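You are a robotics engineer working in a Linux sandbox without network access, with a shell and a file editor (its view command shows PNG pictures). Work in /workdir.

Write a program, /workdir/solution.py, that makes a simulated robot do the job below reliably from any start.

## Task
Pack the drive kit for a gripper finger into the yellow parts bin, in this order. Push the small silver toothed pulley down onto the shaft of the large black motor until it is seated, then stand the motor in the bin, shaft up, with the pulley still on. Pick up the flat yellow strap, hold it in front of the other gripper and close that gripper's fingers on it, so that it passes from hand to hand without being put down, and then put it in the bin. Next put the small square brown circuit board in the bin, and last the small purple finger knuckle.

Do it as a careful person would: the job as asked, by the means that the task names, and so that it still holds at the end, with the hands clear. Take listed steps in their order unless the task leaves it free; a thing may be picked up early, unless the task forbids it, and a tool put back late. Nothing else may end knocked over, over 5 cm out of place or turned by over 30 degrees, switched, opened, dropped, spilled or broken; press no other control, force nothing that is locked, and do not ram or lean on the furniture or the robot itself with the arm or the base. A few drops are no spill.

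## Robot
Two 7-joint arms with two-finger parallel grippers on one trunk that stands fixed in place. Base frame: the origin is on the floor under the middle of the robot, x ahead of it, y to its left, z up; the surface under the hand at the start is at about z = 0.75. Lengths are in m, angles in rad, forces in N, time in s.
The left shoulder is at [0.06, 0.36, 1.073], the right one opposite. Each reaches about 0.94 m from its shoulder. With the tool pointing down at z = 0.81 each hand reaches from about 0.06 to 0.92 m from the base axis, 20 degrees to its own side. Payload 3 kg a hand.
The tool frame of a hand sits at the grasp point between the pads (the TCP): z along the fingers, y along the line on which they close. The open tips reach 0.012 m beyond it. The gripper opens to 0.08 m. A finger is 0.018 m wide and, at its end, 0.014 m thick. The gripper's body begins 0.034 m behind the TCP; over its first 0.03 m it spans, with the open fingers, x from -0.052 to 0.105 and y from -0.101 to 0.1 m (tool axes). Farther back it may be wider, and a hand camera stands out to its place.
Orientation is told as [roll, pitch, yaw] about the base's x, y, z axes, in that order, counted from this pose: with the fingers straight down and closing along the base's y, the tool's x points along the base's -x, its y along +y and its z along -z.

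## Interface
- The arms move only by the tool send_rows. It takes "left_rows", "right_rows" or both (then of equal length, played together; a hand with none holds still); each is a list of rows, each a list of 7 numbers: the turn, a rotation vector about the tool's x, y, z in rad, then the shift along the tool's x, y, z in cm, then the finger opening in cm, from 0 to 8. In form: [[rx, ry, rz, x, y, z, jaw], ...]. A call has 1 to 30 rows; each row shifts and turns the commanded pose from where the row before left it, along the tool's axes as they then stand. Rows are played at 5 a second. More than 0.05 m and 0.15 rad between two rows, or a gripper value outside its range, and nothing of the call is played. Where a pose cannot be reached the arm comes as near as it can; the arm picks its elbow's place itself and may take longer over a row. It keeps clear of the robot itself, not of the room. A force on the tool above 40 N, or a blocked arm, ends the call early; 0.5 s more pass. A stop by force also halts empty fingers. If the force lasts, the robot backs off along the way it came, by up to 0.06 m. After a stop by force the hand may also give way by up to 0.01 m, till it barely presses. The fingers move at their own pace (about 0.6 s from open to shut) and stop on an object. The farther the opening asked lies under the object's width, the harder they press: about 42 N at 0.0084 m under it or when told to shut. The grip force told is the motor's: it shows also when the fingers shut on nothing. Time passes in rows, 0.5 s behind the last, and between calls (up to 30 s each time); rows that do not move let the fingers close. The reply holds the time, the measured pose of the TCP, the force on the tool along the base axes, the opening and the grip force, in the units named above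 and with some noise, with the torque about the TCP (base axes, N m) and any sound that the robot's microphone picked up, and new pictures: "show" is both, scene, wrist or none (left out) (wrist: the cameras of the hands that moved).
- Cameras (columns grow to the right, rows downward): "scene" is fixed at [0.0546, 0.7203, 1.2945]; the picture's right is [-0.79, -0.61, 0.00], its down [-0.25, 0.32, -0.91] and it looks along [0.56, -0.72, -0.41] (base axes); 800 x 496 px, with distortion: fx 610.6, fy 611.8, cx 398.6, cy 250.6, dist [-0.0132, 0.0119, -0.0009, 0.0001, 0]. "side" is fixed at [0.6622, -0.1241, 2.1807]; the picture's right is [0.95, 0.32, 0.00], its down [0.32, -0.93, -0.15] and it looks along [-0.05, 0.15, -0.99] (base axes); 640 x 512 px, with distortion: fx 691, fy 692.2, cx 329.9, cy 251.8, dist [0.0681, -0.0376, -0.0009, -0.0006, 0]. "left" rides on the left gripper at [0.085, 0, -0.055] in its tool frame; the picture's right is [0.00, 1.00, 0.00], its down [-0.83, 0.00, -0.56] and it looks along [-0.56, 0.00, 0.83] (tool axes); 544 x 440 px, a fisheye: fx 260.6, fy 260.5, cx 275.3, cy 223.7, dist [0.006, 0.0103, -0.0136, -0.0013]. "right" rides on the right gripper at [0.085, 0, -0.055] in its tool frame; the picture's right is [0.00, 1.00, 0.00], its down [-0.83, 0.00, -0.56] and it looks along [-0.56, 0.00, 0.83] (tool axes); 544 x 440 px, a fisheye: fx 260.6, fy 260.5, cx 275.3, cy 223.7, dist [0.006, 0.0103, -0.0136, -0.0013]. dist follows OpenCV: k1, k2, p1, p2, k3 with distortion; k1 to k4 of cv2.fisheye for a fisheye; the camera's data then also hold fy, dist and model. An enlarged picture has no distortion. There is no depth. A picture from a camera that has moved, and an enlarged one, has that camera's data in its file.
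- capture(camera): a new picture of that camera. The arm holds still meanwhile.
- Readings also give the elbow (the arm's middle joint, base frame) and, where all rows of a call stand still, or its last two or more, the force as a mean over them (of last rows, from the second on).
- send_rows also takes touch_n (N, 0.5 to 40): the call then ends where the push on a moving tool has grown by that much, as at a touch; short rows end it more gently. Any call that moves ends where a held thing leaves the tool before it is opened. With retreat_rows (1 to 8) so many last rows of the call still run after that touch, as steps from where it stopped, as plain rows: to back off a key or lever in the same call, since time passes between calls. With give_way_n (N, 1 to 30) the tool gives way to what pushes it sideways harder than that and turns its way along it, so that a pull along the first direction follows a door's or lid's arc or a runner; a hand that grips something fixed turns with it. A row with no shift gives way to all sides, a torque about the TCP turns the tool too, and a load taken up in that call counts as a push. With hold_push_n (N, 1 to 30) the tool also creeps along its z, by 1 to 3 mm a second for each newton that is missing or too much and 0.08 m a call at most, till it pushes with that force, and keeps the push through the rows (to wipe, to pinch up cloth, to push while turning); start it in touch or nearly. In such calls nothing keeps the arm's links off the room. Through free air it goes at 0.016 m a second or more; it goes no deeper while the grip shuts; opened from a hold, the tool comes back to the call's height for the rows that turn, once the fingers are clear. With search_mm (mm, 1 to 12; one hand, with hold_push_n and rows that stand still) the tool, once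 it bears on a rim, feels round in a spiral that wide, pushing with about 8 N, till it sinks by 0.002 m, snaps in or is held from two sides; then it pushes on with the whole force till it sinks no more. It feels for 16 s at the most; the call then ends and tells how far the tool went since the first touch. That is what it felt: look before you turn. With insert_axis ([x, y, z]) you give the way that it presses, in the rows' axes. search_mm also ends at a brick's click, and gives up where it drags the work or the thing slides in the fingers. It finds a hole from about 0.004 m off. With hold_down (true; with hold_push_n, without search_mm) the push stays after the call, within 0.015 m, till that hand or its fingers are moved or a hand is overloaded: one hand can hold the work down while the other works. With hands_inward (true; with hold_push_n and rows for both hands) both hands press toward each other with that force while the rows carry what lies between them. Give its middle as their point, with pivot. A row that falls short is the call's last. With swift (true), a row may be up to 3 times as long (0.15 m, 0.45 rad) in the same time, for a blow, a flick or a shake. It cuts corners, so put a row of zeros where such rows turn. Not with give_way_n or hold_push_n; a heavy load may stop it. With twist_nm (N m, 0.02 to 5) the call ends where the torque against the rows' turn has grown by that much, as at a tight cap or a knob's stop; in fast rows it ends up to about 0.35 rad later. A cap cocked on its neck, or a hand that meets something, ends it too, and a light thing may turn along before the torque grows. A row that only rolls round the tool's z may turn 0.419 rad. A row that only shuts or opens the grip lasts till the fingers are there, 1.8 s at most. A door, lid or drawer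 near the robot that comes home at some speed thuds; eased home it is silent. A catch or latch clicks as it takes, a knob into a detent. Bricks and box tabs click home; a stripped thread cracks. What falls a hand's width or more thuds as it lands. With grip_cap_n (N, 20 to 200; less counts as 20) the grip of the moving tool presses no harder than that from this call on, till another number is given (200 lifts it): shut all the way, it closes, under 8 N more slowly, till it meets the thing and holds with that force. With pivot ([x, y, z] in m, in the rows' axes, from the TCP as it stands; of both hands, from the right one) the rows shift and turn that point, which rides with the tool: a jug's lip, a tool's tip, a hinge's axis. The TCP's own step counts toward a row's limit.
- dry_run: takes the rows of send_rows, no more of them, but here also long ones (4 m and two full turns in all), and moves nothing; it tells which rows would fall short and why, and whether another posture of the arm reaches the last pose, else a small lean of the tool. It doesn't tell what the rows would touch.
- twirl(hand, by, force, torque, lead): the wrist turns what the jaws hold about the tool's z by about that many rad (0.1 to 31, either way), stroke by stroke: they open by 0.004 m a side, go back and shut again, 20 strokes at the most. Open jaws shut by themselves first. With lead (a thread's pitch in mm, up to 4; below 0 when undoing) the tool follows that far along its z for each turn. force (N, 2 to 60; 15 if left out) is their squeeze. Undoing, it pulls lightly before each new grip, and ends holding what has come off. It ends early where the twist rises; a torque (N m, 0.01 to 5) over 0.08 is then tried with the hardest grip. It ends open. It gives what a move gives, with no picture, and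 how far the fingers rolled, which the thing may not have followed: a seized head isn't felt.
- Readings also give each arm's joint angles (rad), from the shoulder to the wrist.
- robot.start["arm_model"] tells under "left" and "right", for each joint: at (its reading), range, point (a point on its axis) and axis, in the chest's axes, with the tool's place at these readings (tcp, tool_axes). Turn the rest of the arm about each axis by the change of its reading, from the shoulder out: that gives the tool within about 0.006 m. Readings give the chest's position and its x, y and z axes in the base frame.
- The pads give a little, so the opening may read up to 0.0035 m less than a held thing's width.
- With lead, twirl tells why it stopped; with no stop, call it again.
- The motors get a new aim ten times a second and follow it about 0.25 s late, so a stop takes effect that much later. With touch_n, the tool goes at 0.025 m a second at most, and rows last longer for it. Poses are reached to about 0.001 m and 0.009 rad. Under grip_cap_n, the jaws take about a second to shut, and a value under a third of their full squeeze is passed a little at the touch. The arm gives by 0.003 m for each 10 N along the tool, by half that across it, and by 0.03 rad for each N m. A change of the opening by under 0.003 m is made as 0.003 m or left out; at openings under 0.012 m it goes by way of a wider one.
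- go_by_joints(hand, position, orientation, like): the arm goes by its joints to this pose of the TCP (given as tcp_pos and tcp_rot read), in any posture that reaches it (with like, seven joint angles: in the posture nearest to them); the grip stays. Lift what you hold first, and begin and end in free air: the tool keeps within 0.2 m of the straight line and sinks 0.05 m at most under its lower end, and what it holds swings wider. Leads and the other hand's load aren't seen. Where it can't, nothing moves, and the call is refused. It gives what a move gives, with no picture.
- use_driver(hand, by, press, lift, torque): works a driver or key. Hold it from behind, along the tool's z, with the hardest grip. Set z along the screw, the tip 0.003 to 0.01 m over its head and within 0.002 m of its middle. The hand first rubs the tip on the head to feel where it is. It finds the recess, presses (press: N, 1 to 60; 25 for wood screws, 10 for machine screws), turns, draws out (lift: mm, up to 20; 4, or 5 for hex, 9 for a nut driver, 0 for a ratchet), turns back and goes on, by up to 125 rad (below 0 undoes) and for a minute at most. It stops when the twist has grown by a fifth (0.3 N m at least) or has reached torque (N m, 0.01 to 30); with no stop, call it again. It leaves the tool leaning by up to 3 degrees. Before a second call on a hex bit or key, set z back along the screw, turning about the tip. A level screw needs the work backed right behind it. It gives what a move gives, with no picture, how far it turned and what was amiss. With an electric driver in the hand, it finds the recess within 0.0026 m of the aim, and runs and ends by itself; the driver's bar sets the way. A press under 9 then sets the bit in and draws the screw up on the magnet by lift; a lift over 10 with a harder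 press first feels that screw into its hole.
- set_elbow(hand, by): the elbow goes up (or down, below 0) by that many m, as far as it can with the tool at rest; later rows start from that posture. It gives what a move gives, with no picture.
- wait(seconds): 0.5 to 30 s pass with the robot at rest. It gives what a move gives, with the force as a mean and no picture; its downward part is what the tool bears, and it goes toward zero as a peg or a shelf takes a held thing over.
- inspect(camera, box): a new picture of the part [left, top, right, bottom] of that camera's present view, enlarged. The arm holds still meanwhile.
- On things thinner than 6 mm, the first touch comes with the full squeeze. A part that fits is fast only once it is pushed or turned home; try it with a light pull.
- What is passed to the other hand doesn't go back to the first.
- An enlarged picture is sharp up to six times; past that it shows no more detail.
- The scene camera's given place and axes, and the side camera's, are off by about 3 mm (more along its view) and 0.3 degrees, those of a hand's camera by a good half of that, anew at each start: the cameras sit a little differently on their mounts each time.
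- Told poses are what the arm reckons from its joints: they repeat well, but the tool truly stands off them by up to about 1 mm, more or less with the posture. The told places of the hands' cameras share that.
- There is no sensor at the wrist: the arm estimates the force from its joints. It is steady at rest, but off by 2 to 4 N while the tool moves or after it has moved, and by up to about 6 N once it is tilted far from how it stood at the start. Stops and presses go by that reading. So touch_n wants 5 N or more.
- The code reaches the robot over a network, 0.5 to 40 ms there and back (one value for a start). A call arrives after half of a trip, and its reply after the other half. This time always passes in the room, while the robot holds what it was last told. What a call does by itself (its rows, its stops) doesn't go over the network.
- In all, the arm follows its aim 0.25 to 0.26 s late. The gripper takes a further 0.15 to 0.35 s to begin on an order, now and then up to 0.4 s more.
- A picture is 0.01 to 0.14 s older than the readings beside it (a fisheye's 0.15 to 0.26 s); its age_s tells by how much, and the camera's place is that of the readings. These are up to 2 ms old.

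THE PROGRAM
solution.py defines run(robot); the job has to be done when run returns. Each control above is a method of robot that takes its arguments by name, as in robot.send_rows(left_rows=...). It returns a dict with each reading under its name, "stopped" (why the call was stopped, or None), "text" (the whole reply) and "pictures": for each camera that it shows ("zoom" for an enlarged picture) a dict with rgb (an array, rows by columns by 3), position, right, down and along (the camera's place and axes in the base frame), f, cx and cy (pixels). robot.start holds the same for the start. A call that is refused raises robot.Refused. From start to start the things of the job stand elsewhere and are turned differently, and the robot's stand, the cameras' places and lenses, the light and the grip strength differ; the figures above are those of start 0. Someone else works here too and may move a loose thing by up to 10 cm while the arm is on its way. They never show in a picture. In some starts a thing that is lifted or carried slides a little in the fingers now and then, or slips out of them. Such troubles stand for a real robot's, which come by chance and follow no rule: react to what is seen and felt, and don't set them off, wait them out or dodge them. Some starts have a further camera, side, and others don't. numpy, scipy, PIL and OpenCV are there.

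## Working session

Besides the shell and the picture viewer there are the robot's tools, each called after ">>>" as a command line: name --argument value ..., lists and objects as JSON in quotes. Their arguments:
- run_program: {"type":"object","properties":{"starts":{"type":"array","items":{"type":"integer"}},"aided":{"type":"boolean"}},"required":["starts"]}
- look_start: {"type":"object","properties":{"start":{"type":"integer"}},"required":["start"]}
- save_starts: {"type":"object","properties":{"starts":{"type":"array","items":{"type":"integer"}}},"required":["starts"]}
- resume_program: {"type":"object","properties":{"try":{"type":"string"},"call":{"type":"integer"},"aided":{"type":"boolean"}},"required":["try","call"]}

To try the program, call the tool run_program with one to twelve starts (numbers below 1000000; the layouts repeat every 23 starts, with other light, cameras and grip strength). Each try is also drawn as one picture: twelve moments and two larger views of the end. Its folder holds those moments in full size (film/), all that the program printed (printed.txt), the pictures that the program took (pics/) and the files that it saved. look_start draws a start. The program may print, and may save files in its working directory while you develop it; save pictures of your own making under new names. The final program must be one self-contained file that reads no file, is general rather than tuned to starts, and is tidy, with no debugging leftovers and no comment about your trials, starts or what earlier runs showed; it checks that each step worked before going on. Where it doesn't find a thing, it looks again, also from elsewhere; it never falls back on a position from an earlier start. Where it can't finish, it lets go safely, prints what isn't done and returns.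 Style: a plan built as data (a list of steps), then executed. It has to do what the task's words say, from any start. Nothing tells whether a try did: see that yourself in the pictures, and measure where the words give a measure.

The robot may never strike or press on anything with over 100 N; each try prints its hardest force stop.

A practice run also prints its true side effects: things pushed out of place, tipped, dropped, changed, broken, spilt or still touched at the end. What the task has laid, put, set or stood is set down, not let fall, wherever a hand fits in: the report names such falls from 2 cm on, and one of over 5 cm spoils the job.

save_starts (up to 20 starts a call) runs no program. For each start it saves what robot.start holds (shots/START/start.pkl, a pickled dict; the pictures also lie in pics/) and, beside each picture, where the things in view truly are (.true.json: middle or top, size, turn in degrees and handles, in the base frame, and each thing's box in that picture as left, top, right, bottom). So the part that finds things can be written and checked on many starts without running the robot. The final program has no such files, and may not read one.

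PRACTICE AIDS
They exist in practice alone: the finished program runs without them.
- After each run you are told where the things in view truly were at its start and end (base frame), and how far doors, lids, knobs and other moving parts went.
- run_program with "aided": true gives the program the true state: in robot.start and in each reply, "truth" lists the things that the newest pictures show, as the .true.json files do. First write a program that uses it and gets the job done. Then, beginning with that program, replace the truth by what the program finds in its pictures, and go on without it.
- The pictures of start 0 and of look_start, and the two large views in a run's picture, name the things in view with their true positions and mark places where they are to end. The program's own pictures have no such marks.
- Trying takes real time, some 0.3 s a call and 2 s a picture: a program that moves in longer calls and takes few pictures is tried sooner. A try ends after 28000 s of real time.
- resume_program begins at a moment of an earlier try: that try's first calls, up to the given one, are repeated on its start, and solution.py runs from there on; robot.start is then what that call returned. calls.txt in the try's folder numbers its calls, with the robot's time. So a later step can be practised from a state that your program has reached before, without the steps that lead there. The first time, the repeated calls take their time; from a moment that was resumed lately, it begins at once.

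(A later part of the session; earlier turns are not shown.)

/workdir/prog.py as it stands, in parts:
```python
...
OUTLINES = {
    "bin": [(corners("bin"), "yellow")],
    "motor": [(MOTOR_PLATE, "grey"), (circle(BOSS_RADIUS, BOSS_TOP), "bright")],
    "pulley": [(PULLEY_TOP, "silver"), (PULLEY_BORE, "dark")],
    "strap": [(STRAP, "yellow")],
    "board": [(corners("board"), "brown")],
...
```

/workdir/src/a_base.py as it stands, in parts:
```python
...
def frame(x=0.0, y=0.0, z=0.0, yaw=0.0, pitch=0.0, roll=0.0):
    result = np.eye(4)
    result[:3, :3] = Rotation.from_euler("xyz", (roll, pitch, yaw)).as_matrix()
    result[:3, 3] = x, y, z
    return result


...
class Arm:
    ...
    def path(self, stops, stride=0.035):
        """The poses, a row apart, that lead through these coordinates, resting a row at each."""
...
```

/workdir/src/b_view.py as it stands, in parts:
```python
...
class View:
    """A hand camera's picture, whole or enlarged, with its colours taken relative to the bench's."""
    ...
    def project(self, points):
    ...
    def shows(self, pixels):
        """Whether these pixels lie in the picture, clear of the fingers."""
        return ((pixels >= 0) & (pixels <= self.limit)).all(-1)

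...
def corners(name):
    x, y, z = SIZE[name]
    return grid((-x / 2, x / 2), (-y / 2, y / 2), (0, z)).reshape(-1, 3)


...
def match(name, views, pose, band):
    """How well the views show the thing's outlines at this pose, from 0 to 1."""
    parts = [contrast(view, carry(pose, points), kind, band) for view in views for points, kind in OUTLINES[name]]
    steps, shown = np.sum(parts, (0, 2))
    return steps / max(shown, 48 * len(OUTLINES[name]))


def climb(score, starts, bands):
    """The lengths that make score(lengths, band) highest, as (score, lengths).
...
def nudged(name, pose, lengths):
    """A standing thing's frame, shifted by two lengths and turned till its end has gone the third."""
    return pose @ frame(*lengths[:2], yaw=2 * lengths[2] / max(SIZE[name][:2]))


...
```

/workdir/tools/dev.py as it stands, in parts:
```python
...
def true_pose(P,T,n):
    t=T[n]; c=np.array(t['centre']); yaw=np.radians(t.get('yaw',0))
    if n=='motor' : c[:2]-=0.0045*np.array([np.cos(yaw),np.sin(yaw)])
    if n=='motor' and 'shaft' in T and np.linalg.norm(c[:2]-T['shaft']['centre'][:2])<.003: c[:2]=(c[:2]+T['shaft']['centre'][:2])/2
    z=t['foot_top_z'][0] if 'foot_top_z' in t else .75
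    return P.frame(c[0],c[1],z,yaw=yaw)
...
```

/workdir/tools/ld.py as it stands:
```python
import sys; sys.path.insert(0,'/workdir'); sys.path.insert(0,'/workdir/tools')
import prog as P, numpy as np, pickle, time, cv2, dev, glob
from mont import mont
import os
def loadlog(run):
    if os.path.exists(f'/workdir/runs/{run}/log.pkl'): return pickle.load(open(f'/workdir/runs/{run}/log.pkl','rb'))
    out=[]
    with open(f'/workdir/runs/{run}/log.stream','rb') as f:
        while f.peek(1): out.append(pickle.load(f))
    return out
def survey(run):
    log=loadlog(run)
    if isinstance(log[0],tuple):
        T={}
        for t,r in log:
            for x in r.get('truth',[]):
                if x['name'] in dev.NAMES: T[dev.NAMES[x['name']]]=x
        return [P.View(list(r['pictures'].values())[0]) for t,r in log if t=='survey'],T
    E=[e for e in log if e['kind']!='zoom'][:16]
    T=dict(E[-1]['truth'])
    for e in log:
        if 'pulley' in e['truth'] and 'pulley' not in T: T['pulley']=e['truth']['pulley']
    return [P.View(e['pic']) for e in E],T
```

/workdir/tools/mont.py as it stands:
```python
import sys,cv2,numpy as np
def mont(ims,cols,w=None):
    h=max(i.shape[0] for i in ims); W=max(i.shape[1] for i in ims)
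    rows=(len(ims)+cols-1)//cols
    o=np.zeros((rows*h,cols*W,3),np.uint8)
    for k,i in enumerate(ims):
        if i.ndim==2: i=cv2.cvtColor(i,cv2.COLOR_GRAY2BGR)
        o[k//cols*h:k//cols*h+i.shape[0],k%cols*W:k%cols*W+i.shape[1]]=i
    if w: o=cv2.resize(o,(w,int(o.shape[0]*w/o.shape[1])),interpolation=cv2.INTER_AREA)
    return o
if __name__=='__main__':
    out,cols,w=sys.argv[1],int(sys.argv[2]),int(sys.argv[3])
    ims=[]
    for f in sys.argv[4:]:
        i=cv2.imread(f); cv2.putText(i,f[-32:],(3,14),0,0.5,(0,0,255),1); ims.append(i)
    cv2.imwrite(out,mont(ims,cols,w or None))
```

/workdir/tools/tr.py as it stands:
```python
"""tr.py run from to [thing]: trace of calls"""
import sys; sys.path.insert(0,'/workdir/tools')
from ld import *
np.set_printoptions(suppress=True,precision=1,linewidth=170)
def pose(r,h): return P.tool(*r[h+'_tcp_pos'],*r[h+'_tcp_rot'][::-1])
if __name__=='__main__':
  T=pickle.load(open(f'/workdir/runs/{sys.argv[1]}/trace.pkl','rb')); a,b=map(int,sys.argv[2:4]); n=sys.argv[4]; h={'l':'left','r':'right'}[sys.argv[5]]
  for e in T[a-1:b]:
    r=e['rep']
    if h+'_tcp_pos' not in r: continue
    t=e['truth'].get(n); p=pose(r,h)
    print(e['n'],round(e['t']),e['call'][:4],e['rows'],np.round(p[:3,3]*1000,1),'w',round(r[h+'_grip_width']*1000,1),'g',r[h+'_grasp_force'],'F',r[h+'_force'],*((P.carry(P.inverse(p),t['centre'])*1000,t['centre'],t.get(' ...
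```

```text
truly, at the end (base frame, m): large stepper motor shaft middle [0.7, 0.072, 0.813], turned to -0.0 degrees (shut 0.0, open 360.0); large stepper motor middle [0.699, 0.068, 0.779], turned -109.0 degrees; spares bin top [0.715, 0.092, 0.754], turned 69.0 degrees; yellow motor strap middle [0.766, 0.09, 0.756], turned -110.0 degrees; parts bin middle [0.715, 0.092, 0.812], turned 69.0 degrees; brown prototype board middle [0.775, 0.109, 0.758], turned -116.0 degrees; small purple finger knuckle middle [0.782, 0.109, 0.766], turned 74.0 degrees; boom forearm middle [0.667, -0.458, 1.056], turned to 0.0 degrees (shut 0.0, open 25.0); bottle cap middle [0.46, -0.75, 0.966], turned 90.0 degrees; boom upper link middle [0.662, -0.489, 0.987], turned to -0.0 degrees (shut 0.0, open 20.0); boom signal wire middle [0.685, -0.383, 0.98]; boom servo wire middle [0.697, -0.388, 0.966]; water bottle middle [0.46, -0.75, 0.854], turned 90.0 degrees; boom video cable middle [0.731, -0.394, 0.98]; press lever middle [0.766, 0.48, 1.031], turned to -0.0 degrees (shut 0.0, open 125.0)
truly, parts that move: large stepper motor shaft turns from 0 (shut) to 360 (open) degrees: 0 at the start, 0 to 0 on the way, -0 at the end; boom forearm turns from 0 (shut) to 25 (open) degrees: 0 at the start, 0 to 0 on the way, 0 at the end; camera head turns from 0 (shut) to 40 (open) degrees: 0 at the start, 0 to 0 on the way, 0 at the end; lens focus ring turns from 0 (shut) to 120 (open) degrees: 0 at the start, 0 to 0 on the way, 0 at the end; boom upper link turns from 0 (shut) to 20 (open) degrees: -0 at the start, -0 to -0 on the way, -0 at the end; boom turntable turns from 0 (shut) to 20 (open) degrees: -0 at the start, -0 to -0 on the way, -0 at the end; press lever turns from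 0 (shut) to 125 (open) degrees: -0 at the start, -0 to -0 on the way, -0 at the end; press ram slides from 0 (shut) to 34 (open) mm: 0 at the start, 0 to 0 on the way, 0 at the end
#94 DROP motor [0.722 0.066 0.964]
#95 the held thing left the tool (injected)
#96 stand the motor in the bin: the motor slipped out of the right hand
#138 survey found only ['bin', 'strap', 'board', 'knuckle']
#142 NOT SEEN motor
#204 SHIFT strap True 3.4
#219 DROP strap [ 0.589 -0.093  0.923]
#220 the held thing left the tool (injected)
#221 pass the strap from hand to hand: the strap slipped out of the right hand
#283 SHIFT strap True 3.6
#334 board is at [0.479, -0.209, 0.752] -160.0 0 was [0.529, -0.145, 0.752]
#338 put the circuit board in the bin: the fingers missed the board
#398 DROP board [ 0.568 -0.109  0.965]
#399 the held thing left the tool (injected)
#400 put the circuit board in the bin: the board slipped out of the left hand
#472 SHIFT knuckle False 0.3
#498 sim 831s real 1080s cpu 148s 348MB

start 402: the program ran to its end; ended at 1215 s after 749 calls; force stops 0; side effects: perfboard was dropped, not set down; brown prototype board was let fall 19 cm into its place; picture: runs/023_start402/film.png
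truly, at the start (base frame, m): large stepper motor shaft middle [0.596, -0.206, 0.809], turned to -0.0 degrees (shut 0.0, open 360.0); large stepper motor middle [0.6, -0.206, 0.775], turned 3.0 degrees; spares bin top [0.676, 0.311, 0.754], turned 100.0 degrees; yellow motor strap middle [0.652, 0.113, 0.752], turned 106.0 degrees; parts bin middle [0.676, 0.311, 0.812], turned 100.0 degrees; brown prototype board middle [0.401, 0.117, 0.752], turned -132.0 degrees; small purple finger knuckle middle [0.594, 0.111, 0.756], turned -143.0 degrees; boom forearm middle [0.667, -0.358, 1.056], turned to 0.0 degrees (shut 0.0, open 25.0); boom signal wire middle [0.685, -0.283, 0.98]; boom servo wire middle [0.697, -0.288, 0.966]; boom upper link middle [0.662, -0.389, 0.987], turned to -0.0 degrees (shut 0.0, open 20.0); boom video cable middle [0.731, -0.294, 0.98]; camera head lead middle [0.776, -0.262, 1.01]; camera head middle [0.793, -0.214, 1.034], turned to 0.0 degrees (shut 0.0, open 40.0); lens focus ring middle [0.822, -0.177, 1.041], turned to 0.0 degrees (shut 0.0, open 120.0); boom turntable middle [0.707, -0.299, 0.852], turned to -0.0 degrees (shut 0.0, open 20.0)
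truly, at the end (base frame, m): large stepper motor shaft middle [0.683, 0.337, 0.813], turned to -0.0 degrees (shut 0.0, open 360.0); large stepper motor middle [0.684, 0.332, 0.779], turned -80.0 degrees; spares bin top [0.676, 0.311, 0.754], turned 100.0 degrees; yellow motor strap middle [0.742, 0.312, 0.756], turned -82.0 degrees; parts bin middle [0.676, 0.311, 0.812], turned 100.0 degrees; brown prototype board middle [0.662, 0.053, 0.752], turned -36.0 degrees; small purple finger knuckle middle [0.594, 0.111, 0.756], turned -143.0 degrees; bottle cap middle [0.46, -0.65, 0.966], turned 90.0 degrees; boom forearm middle [0.667, -0.358, 1.056], turned to 0.0 degrees (shut 0.0, open 25.0); boom upper link middle [0.662, -0.389, 0.987], turned to -0.0 degrees (shut 0.0, open 20.0); water bottle middle [0.46, -0.65, 0.854], turned 90.0 degrees; boom signal wire middle [0.685, -0.283, 0.98]; boom servo wire middle [0.697, -0.288, 0.966]; boom video cable middle [0.731, -0.294, 0.98]
truly, parts that move: large stepper motor shaft turns from 0 (shut) to 360 (open) degrees: -0 at the start, -0 to -0 on the way, -0 at the end; boom forearm turns from 0 (shut) to 25 (open) degrees: 0 at the start, 0 to 0 on the way, 0 at the end; boom upper link turns from 0 (shut) to 20 (open) degrees: -0 at the start, -0 to -0 on the way, -0 at the end; camera head turns from 0 (shut) to 40 (open) degrees: 0 at the start, 0 to 0 on the way, 0 at the end; lens focus ring turns from 0 (shut) to 120 (open) degrees: 0 at the start, 0 to 0 on the way, 0 at the end; boom turntable turns from 0 (shut) to 20 (open) degrees: -0 at the start, -0 to -0 on the way, -0 at the end; press lever turns from 0 (shut) to 125 (open) degrees: -0 at the start, -0 to -0 on the way, -0 at the end; press ram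 slides from 0 (shut) to 34 (open) mm: 0 at the start, 0 to 0 on the way, 0 at the end
#92 DROP motor [ 0.621 -0.034  0.964]
#93 the held thing left the tool (injected)
#94 stand the motor in the bin: the motor slipped out of the left hand
#178 DROP strap [ 0.52  -0.011  0.973]
#179 the held thing left the tool (injected)
#180 pass the strap from hand to hand: the strap slipped out of the right hand
#242 SHIFT strap True 3.6
#291 board is at [0.451, 0.073, 0.752] -133.0 0 was [0.401, 0.117, 0.752]
#295 put the circuit board in the bin: the fingers missed the board
#354 DROP board [0.657 0.223 0.965]
#355 the held thing left the tool (injected)
#356 put the circuit board in the bin: the board slipped out of the left hand
#410 put the circuit board in the bin: the fingers missed the board
#464 put the circuit board in the bin: the fingers missed the board
#518 put the circuit board in the bin: the fingers missed the board
#573 put the circuit board in the bin: the fingers missed the board
#627 put the circuit board in the bin: the fingers missed the board
#699 put the circuit board in the bin: found no way to get at the board
#741 NOT done: put the circuit board in the bin; put the knuckle in the bin
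#743 sim 1216s real 1445s cpu 224s 364MB

start 403: the program ran to its end; ended at 529 s after 327 calls; force stops 0; side effects: none; picture: runs/023_start403/film.png
truly, at the start (base frame, m): large stepper motor shaft middle [0.51, -0.255, 0.809], turned to -0.0 degrees (shut 0.0, open 360.0); large stepper motor middle [0.511, -0.259, 0.775], turned -76.0 degrees; spares bin top [0.691, 0.19, 0.754], turned -150.0 degrees; yellow motor strap middle [0.578, -0.162, 0.752], turned 83.0 degrees; parts bin middle [0.691, 0.19, 0.812], turned -150.0 degrees; brown prototype board middle [0.449, 0.15, 0.752], turned 86.0 degrees; small purple finger knuckle middle [0.522, 0.291, 0.756], turned 154.0 degrees; boom signal wire middle [0.735, -0.333, 0.98]; boom forearm middle [0.717, -0.408, 1.056], turned to 0.0 degrees (shut 0.0, open 25.0); boom servo wire middle [0.747, -0.338, 0.966]; boom video cable middle [0.781, -0.344, 0.98]; boom upper link middle [0.712, -0.439, 0.987], turned to -0.0 degrees (shut 0.0, open 20.0); camera head middle [0.843, -0.263, 1.034], turned to 0.0 degrees (shut 0.0, open 40.0); camera head lead middle [0.826, -0.312, 1.01]; lens focus ring middle [0.872, -0.227, 1.041], turned to 0.0 degrees (shut 0.0, open 120.0); boom turntable middle [0.757, -0.349, 0.852], turned to -0.0 degrees (shut 0.0, open 20.0)
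truly, at the end (base frame, m): large stepper motor shaft middle [0.706, 0.212, 0.813], turned to 0.1 degrees (shut 0.0, open 360.0); large stepper motor middle [0.704, 0.216, 0.779], turned 120.0 degrees; spares bin top [0.691, 0.19, 0.754], turned -150.0 degrees; yellow motor strap middle [0.649, 0.242, 0.756], turned 32.0 degrees; parts bin middle [0.691, 0.19, 0.812], turned -150.0 degrees; brown prototype board middle [0.637, 0.219, 0.759], turned 122.0 degrees; small purple finger knuckle middle [0.637, 0.217, 0.767], turned -153.0 degrees; bottle cap middle [0.51, -0.7, 0.966], turned 90.0 degrees; boom forearm middle [0.717, -0.408, 1.056], turned to 0.0 degrees (shut 0.0, open 25.0); boom upper link middle [0.712, -0.439, 0.987], turned to -0.0 degrees (shut 0.0, open 20.0); water bottle middle [0.51, -0.7, 0.854], turned 90.0 degrees; boom signal wire middle [0.735, -0.333, 0.98]; boom servo wire middle [0.747, -0.338, 0.966]
truly, parts that move: large stepper motor shaft turns from 0 (shut) to 360 (open) degrees: -0 at the start, -0 to 0.1 on the way, 0.1 at the end; boom forearm turns from 0 (shut) to 25 (open) degrees: 0 at the start, 0 to 0 on the way, 0 at the end; boom upper link turns from 0 (shut) to 20 (open) degrees: -0 at the start, -0 to -0 on the way, -0 at the end; camera head turns from 0 (shut) to 40 (open) degrees: 0 at the start, 0 to 0 on the way, 0 at the end; lens focus ring turns from 0 (shut) to 120 (open) degrees: 0 at the start, 0 to 0 on the way, 0 at the end; boom turntable turns from 0 (shut) to 20 (open) degrees: -0 at the start, -0 to -0 on the way, -0 at the end; press lever turns from 0 (shut) to 125 (open) degrees: -0 at the start, -0 to -0 on the way, -0 at the end; press ram slides from 0 (shut) to 34 (open) mm: 0 at the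 start, 0 to 0 on the way, 0 at the end
#93 DROP motor [ 0.534 -0.196  0.965]
#94 the held thing left the tool (injected)
#95 stand the motor in the bin: the motor slipped out of the left hand
#180 DROP strap [ 0.572 -0.112  0.879]
#181 the held thing left the tool (injected)
#182 pass the strap from hand to hand: the strap slipped out of the right hand
#297 SHIFT knuckle False 0.0
#323 sim 529s real 682s cpu 77s 340MB

start 404: the program ran to its end; ended at 615 s after 443 calls; force stops 0; side effects: large stepper motor was let fall 14 cm into its place; picture: runs/023_start404/film.png
truly, at the start (base frame, m): large stepper motor shaft middle [0.583, -0.01, 0.809], turned to -0.0 degrees (shut 0.0, open 360.0); large stepper motor middle [0.58, -0.007, 0.775], turned 140.0 degrees; spares bin top [0.649, 0.207, 0.754], turned 163.0 degrees; yellow motor strap middle [0.517, -0.212, 0.752], turned -26.0 degrees; parts bin middle [0.649, 0.207, 0.812], turned 163.0 degrees; brown prototype board middle [0.661, -0.169, 0.752], turned -25.0 degrees; small purple finger knuckle middle [0.409, 0.401, 0.756], turned -62.0 degrees; boom forearm middle [0.667, -0.408, 1.056], turned to 0.0 degrees (shut 0.0, open 25.0); boom signal wire middle [0.685, -0.333, 0.98]; camera head middle [0.793, -0.264, 1.034], turned to 0.0 degrees (shut 0.0, open 40.0); boom servo wire middle [0.697, -0.338, 0.966]; camera head lead middle [0.776, -0.312, 1.01]; boom video cable middle [0.731, -0.344, 0.98]; lens focus ring middle [0.822, -0.227, 1.041], turned to 0.0 degrees (shut 0.0, open 120.0); boom upper link middle [0.662, -0.439, 0.987], turned to -0.0 degrees (shut 0.0, open 20.0); press lever middle [0.766, 0.53, 1.031], turned to -0.0 degrees (shut 0.0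, open 125.0)
truly, at the end (base frame, m): large stepper motor shaft middle [0.609, 0.045, 0.778], turned to -0.1 degrees (shut 0.0, open 360.0); large stepper motor middle [0.635, 0.066, 0.783], turned -140.0 degrees; spares bin top [0.66, 0.24, 0.754], turned 162.0 degrees; yellow motor strap middle [0.517, -0.212, 0.752], turned -26.0 degrees; parts bin middle [0.66, 0.24, 0.813], turned 162.0 degrees; brown prototype board middle [0.661, -0.169, 0.752], turned -25.0 degrees; small purple finger knuckle middle [0.409, 0.401, 0.756], turned -62.0 degrees; bottle cap middle [0.46, -0.7, 0.966], turned 90.0 degrees; boom forearm middle [0.667, -0.408, 1.056], turned to 0.0 degrees (shut 0.0, open 25.0); boom upper link middle [0.662, -0.439, 0.987], turned to -0.0 degrees (shut 0.0, open 20.0); water bottle middle [0.46, -0.7, 0.854], turned 90.0 degrees; boom signal wire middle [0.685, -0.333, 0.98]; boom servo wire middle [0.697, -0.338, 0.966]; boom video cable middle [0.731, -0.344, 0.98]; press lever middle [0.766, 0.53, 1.031], turned to -0.0 degrees (shut 0.0, open 125.0)
truly, parts that move: large stepper motor shaft turns from 0 (shut) to 360 (open) degrees: -0 at the start, -0.1 to 0.1 on the way, -0.1 at the end; boom forearm turns from 0 (shut) to 25 (open) degrees: 0 at the start, 0 to 0 on the way, 0 at the end; camera head turns from 0 (shut) to 40 (open) degrees: 0 at the start, 0 to 0 on the way, 0 at the end; lens focus ring turns from 0 (shut) to 120 (open) degrees: 0 at the start, 0 to 0 on the way, 0 at the end; boom upper link turns from 0 (shut) to 20 (open) degrees: -0 at the start, -0 to -0 on the way, -0 at the end; press lever turns from 0 (shut) to 125 (open) degrees: -0 at the start, -0 to -0 on the way, -0 at the end; press ram slides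 from 0 (shut) to 34 (open) mm: 0 at the start, 0 to 0 on the way, 0 at the end; boom turntable turns from 0 (shut) to 20 (open) degrees: -0 at the start, -0 to -0 on the way, -0 at the end
#93 DROP motor [0.611 0.132 0.965]
#94 the held thing left the tool (injected)
#94 bin is at [0.66, 0.24, 0.813] 162.0 0 was [0.649, 0.207, 0.812]
#95 stand the motor in the bin: the motor slipped out of the left hand
#137 SHIFT motor False inf
#137 stand the motor in the bin: found no way to get at the motor
#180 SHIFT motor False inf
#180 stand the motor in the bin: found no way to get at the motor
#223 SHIFT motor False inf
#223 stand the motor in the bin: found no way to get at the motor
#266 SHIFT motor False inf
#266 stand the motor in the bin: found no way to get at the motor
#309 SHIFT motor False inf
#309 stand the motor in the bin: found no way to get at the motor
#352 SHIFT motor False inf
#352 stand the motor in the bin: found no way to get at the motor
#395 SHIFT motor False inf
#395 stand the motor in the bin: found no way to get at the motor
#438 NOT done: stand the motor in the bin; pass the strap from hand to hand; put the strap in the bin; put the circuit board in the bin; put the knuckle in the bin
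#441 sim 615s real 757s cpu 99s 347MB

start 405: the program ran to its end; ended at 1363 s after 897 calls; force stops 0; side effects: small purple finger knuckle was let fall 4 cm into its place; picture: runs/023_start405/film.png
truly, at the start (base frame, m): large stepper motor shaft middle [0.646, -0.359, 0.809], turned to -0.0 degrees (shut 0.0, open 360.0); large stepper motor middle [0.643, -0.356, 0.775], turned 136.0 degrees; spares bin top [0.756, 0.159, 0.754], turned -92.0 degrees; yellow motor strap middle [0.613, -0.225, 0.752], turned -88.0 degrees; parts bin middle [0.756, 0.159, 0.812], turned -92.0 degrees; brown prototype board middle [0.464, -0.111, 0.752], turned 116.0 degrees; small purple finger knuckle middle [0.652, 0.015, 0.756], turned 113.0 degrees; boom forearm middle [0.717, -0.458, 1.056], turned to 0.0 degrees (shut 0.0, open 25.0); boom upper link middle [0.712, -0.489, 0.987], turned to -0.0 degrees (shut 0.0, open 20.0); boom signal wire middle [0.735, -0.383, 0.98]; boom servo wire middle [0.747, -0.388, 0.966]; boom video cable middle [0.781, -0.394, 0.98]; camera head lead middle [0.826, -0.362, 1.01]; boom turntable middle [0.757, -0.399, 0.852], turned to -0.0 degrees (shut 0.0, open 20.0); camera head middle [0.843, -0.314, 1.034], turned to 0.0 degrees (shut 0.0, open 40.0); bottle cap middle [0.51, -0.75, 0.966], turned 90.0 degrees
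truly, at the end (base frame, m): large stepper motor shaft middle [0.745, 0.184, 0.813], turned to -0.1 degrees (shut 0.0, open 360.0); large stepper motor middle [0.75, 0.184, 0.779], turned -2.0 degrees; spares bin top [0.756, 0.159, 0.754], turned -92.0 degrees; yellow motor strap middle [0.691, 0.155, 0.756], turned 91.0 degrees; parts bin middle [0.756, 0.159, 0.813], turned -92.0 degrees; brown prototype board middle [0.68, 0.128, 0.76], turned 2.0 degrees; small purple finger knuckle middle [0.542, -0.131, 0.757], turned 110.0 degrees; bottle cap middle [0.51, -0.75, 0.966], turned 90.0 degrees; boom forearm middle [0.717, -0.458, 1.056], turned to 0.0 degrees (shut 0.0, open 25.0); boom upper link middle [0.712, -0.489, 0.987], turned to -0.0 degrees (shut 0.0, open 20.0); boom signal wire middle [0.735, -0.383, 0.98]; water bottle middle [0.51, -0.75, 0.854], turned 90.0 degrees; boom servo wire middle [0.747, -0.388, 0.966]
truly, parts that move: large stepper motor shaft turns from 0 (shut) to 360 (open) degrees: -0 at the start, -0.1 to -0 on the way, -0.1 at the end; boom forearm turns from 0 (shut) to 25 (open) degrees: 0 at the start, 0 to 0 on the way, 0 at the end; boom upper link turns from 0 (shut) to 20 (open) degrees: -0 at the start, -0 to -0 on the way, -0 at the end; boom turntable turns from 0 (shut) to 20 (open) degrees: -0 at the start, -0 to -0 on the way, -0 at the end; camera head turns from 0 (shut) to 40 (open) degrees: 0 at the start, 0 to 0 on the way, 0 at the end; press lever turns from 0 (shut) to 125 (open) degrees: -0 at the start, -0 to -0 on the way, -0 at the end; lens focus ring turns from 0 (shut) to 120 (open) degrees: 0 at the start, 0 to 0 on the way, 0 at the end; press ram slides from 0 (shut) to 34 (open) mm: 0 at the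 start, 0 to 0 on the way, 0 at the end
#56 DROP pulley [ 0.646 -0.358  0.873]
#57 the held thing left the tool (injected)
#58 slide the pulley onto the motor's shaft: the pulley slipped out of the right hand
#156 SHIFT motor True inf
#167 DROP motor [0.643 0.122 0.965]
#168 the held thing left the tool (injected)
#169 stand the motor in the bin: the motor slipped out of the left hand
#233 SHIFT motor True inf
#275 DROP strap [ 0.578 -0.096  0.945]
#276 the held thing left the tool (injected)
#277 pass the strap from hand to hand: the strap slipped out of the right hand
#380 DROP board [ 0.514 -0.062  0.85 ]
#381 the held thing left the tool (injected)
#382 put the circuit board in the bin: the board slipped out of the left hand
#450 board is at [0.68, 0.128, 0.76] 2.0 13 was [0.694, 0.129, 0.781]
#454 NOT SEEN board
#496 survey found only ['bin', 'knuckle', 'motor', 'strap']
#496 the board has left the bench, but could not be seen in its place
#510 DROP knuckle [ 0.543 -0.122  0.816]
#511 the held thing left the tool (injected)
#512 put the knuckle in the bin: the knuckle slipped out of the right hand
#560 put the knuckle in the bin: the knuckle is not where it was
#607 put the knuckle in the bin: the knuckle is not where it was
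#654 put the knuckle in the bin: the knuckle is not where it was
#701 put the knuckle in the bin: the knuckle is not where it was
#748 put the knuckle in the bin: the knuckle is not where it was
#795 put the knuckle in the bin: the knuckle is not where it was
#842 put the knuckle in the bin: the knuckle is not where it was
#885 NOT done: put the knuckle in the bin
#887 sim 1363s real 1682s cpu 207s 374MB

start 406: the program ran to its end; ended at 907 s after 528 calls; force stops 0; side effects: yellow motor strap was let fall 2 cm into its place; picture: runs/023_start406/film.png
truly, at the start (base frame, m): large stepper motor shaft middle [0.578, -0.16, 0.809], turned to -0.0 degrees (shut 0.0, open 360.0); large stepper motor middle [0.578, -0.155, 0.775], turned 91.0 degrees; spares bin top [0.651, 0.06, 0.754], turned -19.0 degrees; yellow motor strap middle [0.47, -0.176, 0.752], turned -5.0 degrees; parts bin middle [0.651, 0.06, 0.812], turned -19.0 degrees; brown prototype board middle [0.537, -0.234, 0.752], turned -48.0 degrees; small purple finger knuckle middle [0.571, 0.354, 0.756], turned 36.0 degrees; boom forearm middle [0.667, -0.458, 1.056], turned to 0.0 degrees (shut 0.0, open 25.0); boom signal wire middle [0.685, -0.383, 0.98]; boom servo wire middle [0.697, -0.388, 0.966]; camera head middle [0.793, -0.313, 1.034], turned to 0.0 degrees (shut 0.0, open 40.0); boom video cable middle [0.731, -0.394, 0.98]; camera head lead middle [0.776, -0.362, 1.01]; boom upper link middle [0.662, -0.489, 0.987], turned to -0.0 degrees (shut 0.0, open 20.0); lens focus ring middle [0.822, -0.277, 1.041], turned to 0.0 degrees (shut 0.0, open 120.0); boom turntable middle [0.707, -0.399, 0.852], turned to -0.0 degrees (shut 0.0, open 20.0)
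truly, at the end (base frame, m): large stepper motor shaft middle [0.625, 0.058, 0.813], turned to 0.0 degrees (shut 0.0, open 360.0); large stepper motor middle [0.629, 0.056, 0.779], turned -19.0 degrees; spares bin top [0.651, 0.06, 0.754], turned -19.0 degrees; yellow motor strap middle [0.643, -0.002, 0.756], turned 154.0 degrees; parts bin middle [0.651, 0.06, 0.812], turned -19.0 degrees; brown prototype board middle [0.673, 0.005, 0.759], turned 64.0 degrees; small purple finger knuckle middle [0.674, 0.008, 0.765], turned 168.0 degrees; boom forearm middle [0.667, -0.458, 1.056], turned to 0.0 degrees (shut 0.0, open 25.0); bottle cap middle [0.46, -0.75, 0.966], turned 90.0 degrees; boom upper link middle [0.662, -0.489, 0.987], turned to -0.0 degrees (shut 0.0, open 20.0); boom signal wire middle [0.685, -0.383, 0.98]; boom servo wire middle [0.697, -0.388, 0.966]; boom video cable middle [0.731, -0.394, 0.98]; water bottle middle [0.46, -0.75, 0.854], turned 90.0 degrees; press lever middle [0.766, 0.48, 1.031], turned to -0.0 degrees (shut 0.0, open 125.0)
truly, parts that move: large stepper motor shaft turns from 0 (shut) to 360 (open) degrees: -0 at the start, -0 to -0 on the way, 0 at the end; boom forearm turns from 0 (shut) to 25 (open) degrees: 0 at the start, 0 to 0 on the way, 0 at the end; camera head turns from 0 (shut) to 40 (open) degrees: 0 at the start, 0 to 0 on the way, 0 at the end; boom upper link turns from 0 (shut) to 20 (open) degrees: -0 at the start, -0 to -0 on the way, -0 at the end; lens focus ring turns from 0 (shut) to 120 (open) degrees: 0 at the start, 0 to 0 on the way, 0 at the end; boom turntable turns from 0 (shut) to 20 (open) degrees: -0 at the start, -0 to -0 on the way, -0 at the end; press lever turns from 0 (shut)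 to 125 (open) degrees: -0 at the start, -0 to -0 on the way, -0 at the end; press ram slides from 0 (shut) to 34 (open) mm: 0 at the start, 0 to 0 on the way, 0 at the end
#46 slide the pulley onto the motor's shaft: found no way to get at the pulley
#96 motor is at [0.558, -0.095, 0.775] 89.0 0 was [0.578, -0.155, 0.775]
#98 pulley is at [0.662, -0.162, 0.758] 90.0 0 was [0.63, -0.149, 0.758]
#99 DRAG pulley [ 0.63  -0.148] -> [ 0.686 -0.171] pitch 0 [0.662, -0.162, 0.758]
#99 SHIFT pulley True inf
#168 DROP motor [ 0.557 -0.109  0.965]
#169 the held thing left the tool (injected)
#170 stand the motor in the bin: the motor slipped out of the right hand
#268 DROP strap [ 0.616 -0.066  0.992]
#269 the held thing left the tool (injected)
#270 put the strap in the bin: the strap slipped out of the right hand
#312 SHIFT strap False 1.3
#359 DROP board [ 0.536 -0.234  0.964]
#360 the held thing left the tool (injected)
#361 put the circuit board in the bin: the board slipped out of the right hand
#446 DROP knuckle [0.597 0.247 0.965]
#447 the held thing left the tool (injected)
#448 put the knuckle in the bin: the knuckle slipped out of the left hand
#514 knuckle is at [0.673, 0.007, 0.765] 167.0 10 was [0.668, -0.001, 0.766]
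#520 sim 907s real 1128s cpu 166s 366MB

start 407: the program ran to its end; ended at 752 s after 469 calls; force stops 1, the hardest at 40 N; side effects: motor strap was dropped, not set down; yellow motor strap was let fall 27 cm into its place; picture: runs/023_start407/film.png
truly, at the start (base frame, m): large stepper motor shaft middle [0.614, -0.302, 0.809], turned to -0.0 degrees (shut 0.0, open 360.0); large stepper motor middle [0.618, -0.3, 0.775], turned 33.0 degrees; spares bin top [0.683, 0.166, 0.754], turned 67.0 degrees; yellow motor strap middle [0.565, -0.166, 0.752], turned 100.0 degrees; parts bin middle [0.683, 0.166, 0.812], turned 67.0 degrees; brown prototype board middle [0.547, -0.055, 0.752], turned -51.0 degrees; small purple finger knuckle middle [0.445, -0.017, 0.756], turned -125.0 degrees; boom forearm middle [0.667, -0.458, 1.056], turned to 0.0 degrees (shut 0.0, open 25.0); boom signal wire middle [0.685, -0.383, 0.98]; boom upper link middle [0.662, -0.489, 0.987], turned to -0.0 degrees (shut 0.0, open 20.0); boom servo wire middle [0.697, -0.388, 0.966]; boom video cable middle [0.731, -0.394, 0.98]; camera head lead middle [0.776, -0.362, 1.01]; camera head middle [0.793, -0.314, 1.034], turned to 0.0 degrees (shut 0.0, open 40.0); lens focus ring middle [0.822, -0.277, 1.041], turned to 0.0 degrees (shut 0.0, open 120.0); boom turntable middle [0.707, -0.399, 0.852], turned to -0.0 degrees (shut 0.0, open 20.0)
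truly, at the end (base frame, m): large stepper motor shaft middle [0.681, 0.131, 0.813], turned to -0.0 degrees (shut 0.0, open 360.0); large stepper motor middle [0.685, 0.13, 0.779], turned -23.0 degrees; spares bin top [0.683, 0.166, 0.754], turned 67.0 degrees; yellow motor strap middle [0.655, 0.237, 0.756], turned 156.0 degrees; parts bin middle [0.683, 0.166, 0.812], turned 67.0 degrees; brown prototype board middle [0.756, 0.177, 0.756], turned -24.0 degrees; small purple finger knuckle middle [0.747, 0.173, 0.764], turned -99.0 degrees; boom forearm middle [0.667, -0.458, 1.056], turned to 0.0 degrees (shut 0.0, open 25.0); boom upper link middle [0.662, -0.489, 0.987], turned to -0.0 degrees (shut 0.0, open 20.0); bottle cap middle [0.46, -0.75, 0.966], turned 90.0 degrees; boom signal wire middle [0.685, -0.383, 0.98]; boom servo wire middle [0.697, -0.388, 0.966]; boom video cable middle [0.731, -0.394, 0.98]; water bottle middle [0.46, -0.75, 0.854], turned 90.0 degrees; press lever middle [0.766, 0.48, 1.031], turned to -0.0 degrees (shut 0.0, open 125.0)
truly, parts that move: large stepper motor shaft turns from 0 (shut) to 360 (open) degrees: -0 at the start, -0 to -0 on the way, -0 at the end; boom forearm turns from 0 (shut) to 25 (open) degrees: 0 at the start, 0 to 0 on the way, 0 at the end; boom upper link turns from 0 (shut) to 20 (open) degrees: -0 at the start, -0 to -0 on the way, -0 at the end; camera head turns from 0 (shut) to 40 (open) degrees: 0 at the start, 0 to 0 on the way, 0 at the end; lens focus ring turns from 0 (shut) to 120 (open) degrees: 0 at the start, 0 to 0 on the way, 0 at the end; boom turntable turns from 0 (shut) to 20 (open) degrees: -0 at the start, -0 to -0 on the way, -0 at the end; press lever turns from 0 (shut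) to 125 (open) degrees: -0 at the start, -0 to -0 on the way, -0 at the end; press ram slides from 0 (shut) to 34 (open) mm: 0 at the start, 0 to 0 on the way, 0 at the end
#56 DROP pulley [ 0.618 -0.246  0.852]
#57 the held thing left the tool (injected)
#57 motor is at [0.521, -0.299, 0.775] 33.0 0 was [0.618, -0.3, 0.775]
#58 slide the pulley onto the motor's shaft: the pulley slipped out of the right hand
#139 stopped in row 4 (right hand): the force on the tool passed its limit at 40 N (the readings are from after the stop); the commande snap
#153 DROP motor [ 0.521 -0.28   0.965]
#154 the held thing left the tool (injected)
#155 stand the motor in the bin: the motor slipped out of the left hand
#254 DROP strap [0.572 0.193 1.033]
#255 the held thing left the tool (injected)
#256 put the strap in the bin: the strap slipped out of the left hand
#299 survey found only ['bin', 'board', 'knuckle', 'motor']
#303 NOT SEEN strap
#345 survey found only ['bin', 'board', 'knuckle', 'motor']
#345 the strap has left the bench, but could not be seen in its place
#362 DROP board [0.638 0.052 0.964]
#363 the held thing left the tool (injected)
#364 put the circuit board in the bin: the board slipped out of the left hand
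#461 sim 752s real 935s cpu 117s 363MB
```

```bash
cd /workdir; cat > tools/pick.py <<'E'
"""pick.py OUT COLS WIDTH run:n[,n..] ... : pictures at or after these calls"""
import sys; sys.path.insert(0,'/workdir/tools')
from ld import *
out,cols,w=sys.argv[1:4]; ims=[]
for a in sys.argv[4:]:
    r,ns=a.split(':'); log=loadlog(r)
    for n in ns.split(','):
        z=n.endswith('z'); n=int(n.rstrip('z'))
        e=[e for e in log if e['n']>=n and (e['kind']=='zoom')==z][0]
        im=np.ascontiguousarray(e['pic']['rgb'][...,::-1]); s=440/im.shape[0]; im=cv2.resize(im,None,fx=s,fy=s,interpolation=cv2.INTER_AREA)
        im=im[:,(im.shape[1]-440)//2:][:,:440].copy()
        cv2.putText(im,f"{r[9:]} #{e['n']} {e['tag']} {e['cam'][0]}",(3,20),0,0.7,(0,0,255),2); ims.append(im)
cv2.imwrite(out,mont(ims,int(cols),int(w)))
E
python tools/pick.py pics/a.png 4 1400 023_start306:96,96z,145z 023_start400:555z 023_start405:555z,452 023_start402:399,399z,455z 023_start404:101,122 023_start406:43; awk -F'[# \\]]' '$3>=395 && $3<=470' runs/023_start402/full.txt | cut -c1-200; python tools/tr.py 023_start402 404 410 board l | cut -c1-200;  python tools/tr.py 023_start402 404 410 board r | cut -c1-200; awk -F'[# \\]]' '$3>=41 && $3<=100' runs/023_start406/full.txt | cut -c1-200
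```

```text
[645s #398]    survey bin[-0.1 1.5 0] knuckle[0.2 2.0 4] motor[0.6 2.0 -0] strap[0.3 3.6 2] board[-1.8 1.4 0]
[667s #403]        left board[-2.3 4.6 -90]
[685s #410] put the circuit board in the bin: the fingers missed the board
[732s #452]    survey bin[-0.7 1.0 0] knuckle[0.5 1.5 5] motor[-0.1 1.5 -0] strap[-0.3 3.2 2] board[-2.3 0.9 1]
[757s #457]        left board[-2.1 5.0 -90]
[774s #464] put the circuit board in the bin: the fingers missed the board
404 673 send 1 [687.1  54.3 862.6] w 58.2 g 0.1 F [-3.3, -1.0, 2.0] [-12.8   0.6 110.6] [0.681, 0.043, 0.752] 180  
405 674 send 2 [684.6  56.8 862.7] w 58.2 g 0.1 F [-2.9, -2.2, 1.3] [-13.7   5.  110.7] [0.681, 0.043, 0.752] 180  
406 678 send 19 [684.6  56.5 773.8] w 58.2 g 0.0 F [-1.7, -1.4, 1.7] [-13.3   4.5  21.8] [0.681, 0.043, 0.752] 180  
407 680 send 7 [684.4  56.9 762.3] w 58.2 g 0.0 F [-1.1, -2.7, 2.4] [-13.4   4.9  10.3] [0.681, 0.043, 0.752] 180  
408 682 send 1 [684.5  56.9 762.2] w 33.2 g 18.6 F [-1.2, -2.7, 2.3] [-14.1   0.4  10.2] [0.677, 0.045, 0.752] 180  
409 683 send 1 [684.5  56.9 762.3] w 58.2 g 0.1 F [-1.1, -2.8, 2.4] [-14.1   0.4  10.3] [0.677, 0.045, 0.752] 180  
410 685 send 6 [684.8  57.  861.7] w 58.2 g 0.0 F [-0.7, 1.0, -1.4] [-14.3  -0.3 109.7] [0.677, 0.045, 0.752] 180  
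404 673 send 1 [ 340.4 -460.6 1121.2] w 35.9 g 0.0 F [0.8, -0.7, -1.2] [-343.1  502.5  368.3] [0.681, 0.043, 0.752] 180  
405 674 send 2 [ 340.4 -460.6 1121.2] w 35.9 g 0.2 F [0.9, -1.0, -1.1] [-343.1  502.5  368.3] [0.681, 0.043, 0.752] 180  
406 678 send 19 [ 340.4 -460.6 1121.2] w 35.9 g 0.0 F [1.0, -1.0, -1.1] [-343.1  502.5  368.3] [0.681, 0.043, 0.752] 180  
407 680 send 7 [ 340.4 -460.6 1121.2] w 35.9 g 0.1 F [1.0, -1.0, -1.0] [-343.1  502.5  368.3] [0.681, 0.043, 0.752] 180  
408 682 send 1 [ 340.4 -460.6 1121.2] w 35.9 g 0.1 F [1.0, -1.0, -1.1] [-339.1  504.6  368.4] [0.677, 0.045, 0.752] 180  
409 683 send 1 [ 340.4 -460.6 1121.2] w 35.9 g 0.0 F [1.0, -1.0, -1.1] [-339.1  504.6  368.4] [0.677, 0.045, 0.752] 180  
410 685 send 6 [ 340.4 -460.7 1121.2] w 35.9 g 0.1 F [0.7, -1.3, -0.9] [-339.1  504.7  368.4] [0.677, 0.045, 0.752] 180  
[44s #41]    survey bin[-1.2 1.1 -0] motor[-1.4 1.3 3] ? strap[-1.3 0.4 -0] board[-1.3 0.6 0] knuckle[-0.3 2.6 6]
[44s #41] done: survey the bench
[73s #46]        left pulley[0.7 1.5 1]
[73s #46] slide the pulley onto the motor's shaft: found no way to get at the pulley
[124s #88]    survey bin[-0.2 1.6 -0] motor[-2.1 0.6 -0] strap[-1.4 0.5 -0] board[-1.1 0.7 -0] knuckle[-2.2 1.2 6] pulley[-1.3 0.4 -2]
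[154s #93]        left pulley[0.5 1.7 0]
[163s #96] motor is at [0.558, -0.095, 0.775] 89.0 0 was [0.578, -0.155, 0.775]
[169s #98] pulley is at [0.662, -0.162, 0.758] 90.0 0 was [0.63, -0.149, 0.758]
[170s #99] DRAG pulley [ 0.63  -0.148] -> [ 0.686 -0.171] pitch 0 [0.662, -0.162, 0.758]
[170s #99] SHIFT pulley True inf
```

View /workdir/pics/a.png

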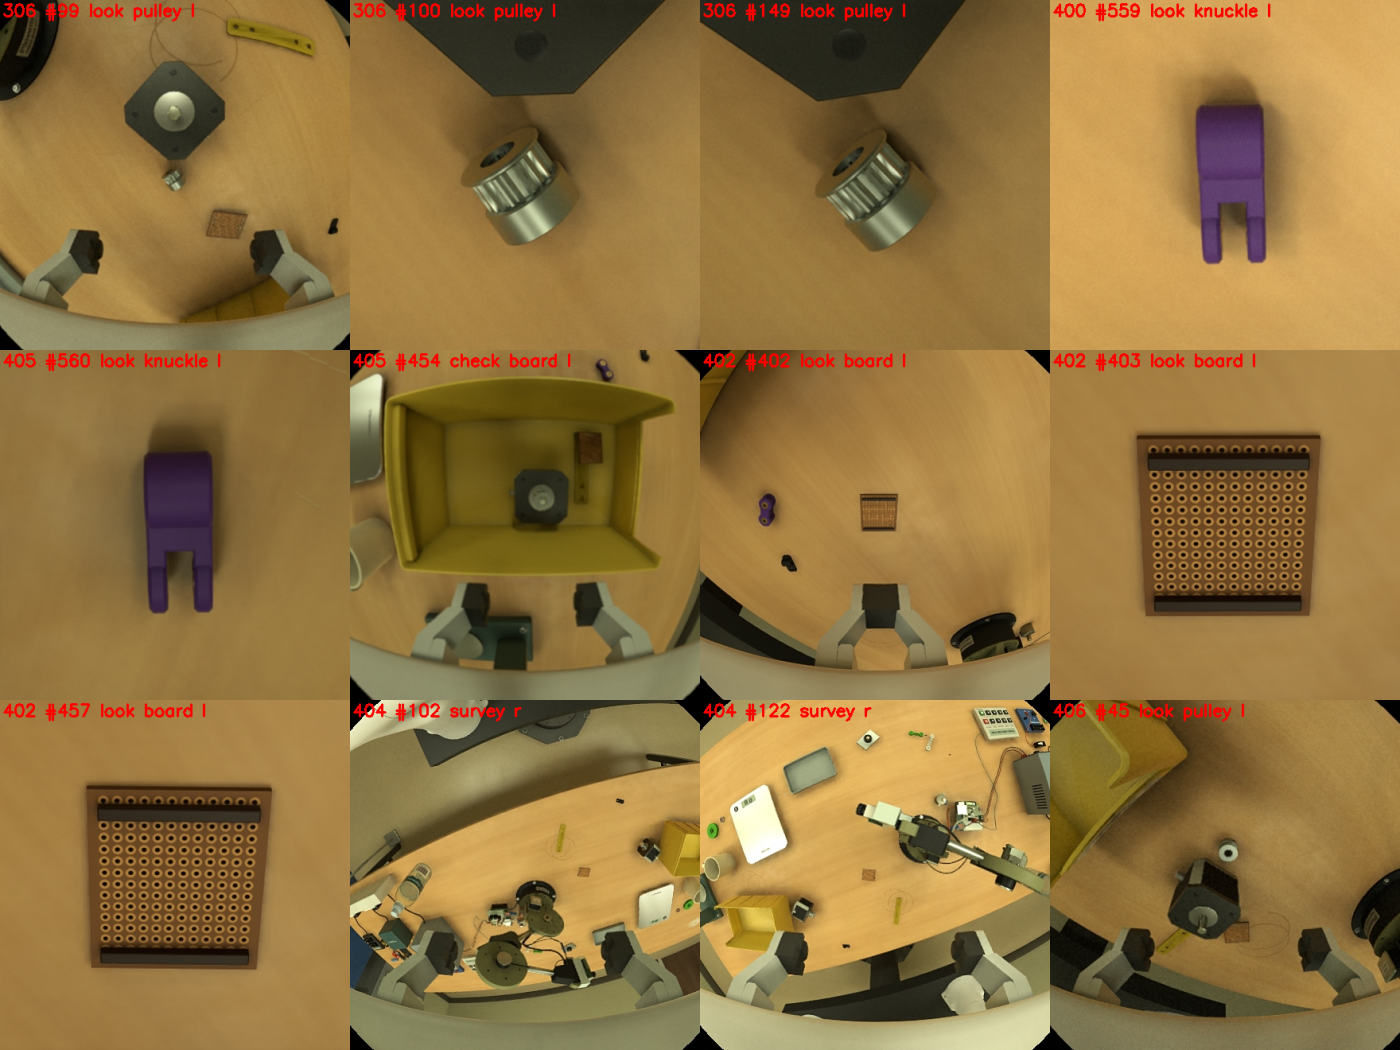

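```bash
cd /workdir; cat > tools/fits.py <<'E'
import sys; sys.path.insert(0,'/workdir/tools')
from ld import *
np.set_printoptions(suppress=True,precision=2,linewidth=170)
def mk(e): return P.View(e['pic'],e['tint'][e['cam']],e['arms'][e['cam']]['pose'][:3,:3]@e['mount'][e['cam']])
def runs(*pats): return [r.split('/')[-1] for p in pats for r in sorted(glob.glob(f'/workdir/runs/{p}')) if os.path.exists(r+'/log.pkl') or os.path.exists(r+'/log.stream')]
def cases(name,*pats):
    out=[]
    for r in runs(*pats):
        last=None
        for e in loadlog(r):
            if e['tag']=='look '+name and e['kind']=='zoom' and name in e['truth'] and 'mount' in e:
                t=e['truth'][name]; key=tuple(t['centre'])+tuple(np.round(e['pic']['position'],2))
                if key!=last: out.append((r,e))
                last=key
    return out
if __name__=='__main__':
  pickle.dump({n:cases(n,'020*','022*','023*') for n in('board','knuckle','pulley')},open('/workdir/v/cases.pkl','wb'))
E
python tools/fits.py; cat > /tmp/a.py <<'E'
import sys; sys.path.insert(0,'/workdir/tools')
from fits import *
C=pickle.load(open('/workdir/v/cases.pkl','rb'))
def one(name,v,g,bands):
    f,b=P.climb(lambda l,band:P.match(name,[v],P.nudged(name,g,l),band),[(0,0,0)],bands); return f,P.nudged(name,g,b)
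print(len(C['board']),len(C['knuckle']),len(C['pulley']))
for label,outl in (('now',P.corners('board')),('thin',np.minimum(P.corners('board'),(1,1,.003))),('top3',np.clip(P.corners('board'),(-1,-1,.001),(1,1,.003)))):
  P.OUTLINES['board']=[(outl,'brown')]; rows=[]
  for r,e in C['board']:
    v=mk(e); T=dev.true_pose(P,e['truth'],'board'); T[2,3]=.75
    if not v.shows(v.project(T[:3,3])): continue
    row=[e['truth']['board'].get('tilt',0)>90]
    for q in (0,np.pi/2):
        f,p=one('board',v,T@P.frame(.002,-.001,yaw=q+.05),(.002,.0007)); row+=[f,P.match('board',[v],p,.0012),P.match('board',[v],p,.002)]
        if not q: err=np.linalg.norm((p-T)[:2,3])*1000
    rows.append(row+[err])
  R=np.array(rows,float)
  for fl in (0,1):
    S=R[R[:,0]==fl]; d=S[:,1:4]-S[:,4:7]; print(label,'flip',fl,len(S),'fit min',S[:,1:4].min(0),'margin min',d.min(0),'mean',d.mean(0),'err',S[:,7].mean().round(1),S[:,7].max().round(1))
rows=[]
for r,e in C['knuckle']:
    v=mk(e); T=dev.true_pose(P,e['truth'],'knuckle'); T[2,3]=.75
    f,p=one('knuckle',v,T@P.frame(.002,-.001,yaw=.05),(.002,.0007)); rows.append([e['truth']['knuckle'].get('tilt',0),f,P.match('knuckle',[v],p,.0012),P.match('knuckle',[v],p,.002),np.linalg.norm((p-T)[:2,3])*1000])
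R=np.array(rows); print(R[R[:,0]>45]); print(R[R[:,0]<45].min(0),R[R[:,0]<45].max(0))
E
OMP_NUM_THREADS=1 python /tmp/a.py
```

```text
64 36 42
now flip 0 44 fit min [0.12 0.11 0.1 ] margin min [-0.26 -0.24 -0.22] mean [0.23 0.27 0.31] err 1.4 5.3
now flip 1 20 fit min [0.17 0.22 0.25] margin min [-0.27 -0.3  -0.33] mean [0.13 0.18 0.23] err 2.0 6.1
thin flip 0 44 fit min [0.03 0.01 0.01] margin min [-0.1  -0.15 -0.18] mean [0.28 0.31 0.36] err 1.6 5.0
thin flip 1 20 fit min [0.27 0.26 0.2 ] margin min [-0.15 -0.19 -0.32] mean [0.27 0.28 0.24] err 1.8 5.1
top3 flip 0 44 fit min [0.03 0.03 0.01] margin min [-0.08 -0.05 -0.08] mean [0.26 0.32 0.34] err 1.6 4.2
top3 flip 1 20 fit min [0.3  0.27 0.26] margin min [-0.11 -0.23 -0.3 ] mean [0.32 0.3  0.29] err 2.1 5.3
[[90.    0.34  0.44  0.62  2.67]
 [90.    0.35  0.43  0.53  4.04]
 [90.    0.37  0.45  0.6   4.18]
 [90.    0.35  0.43  0.53  3.9 ]
 [90.    0.33  0.43  0.61  2.2 ]
 [90.    0.36  0.44  0.59  2.47]
 [90.    0.36  0.46  0.63  1.55]
 [90.    0.35  0.43  0.59  2.24]
 [90.    0.36  0.44  0.59  2.2 ]
 [90.    0.35  0.43  0.59  2.25]]
[0.   0.6  0.73 0.81 0.2 ] [0.   0.66 0.77 0.87 2.04]
```

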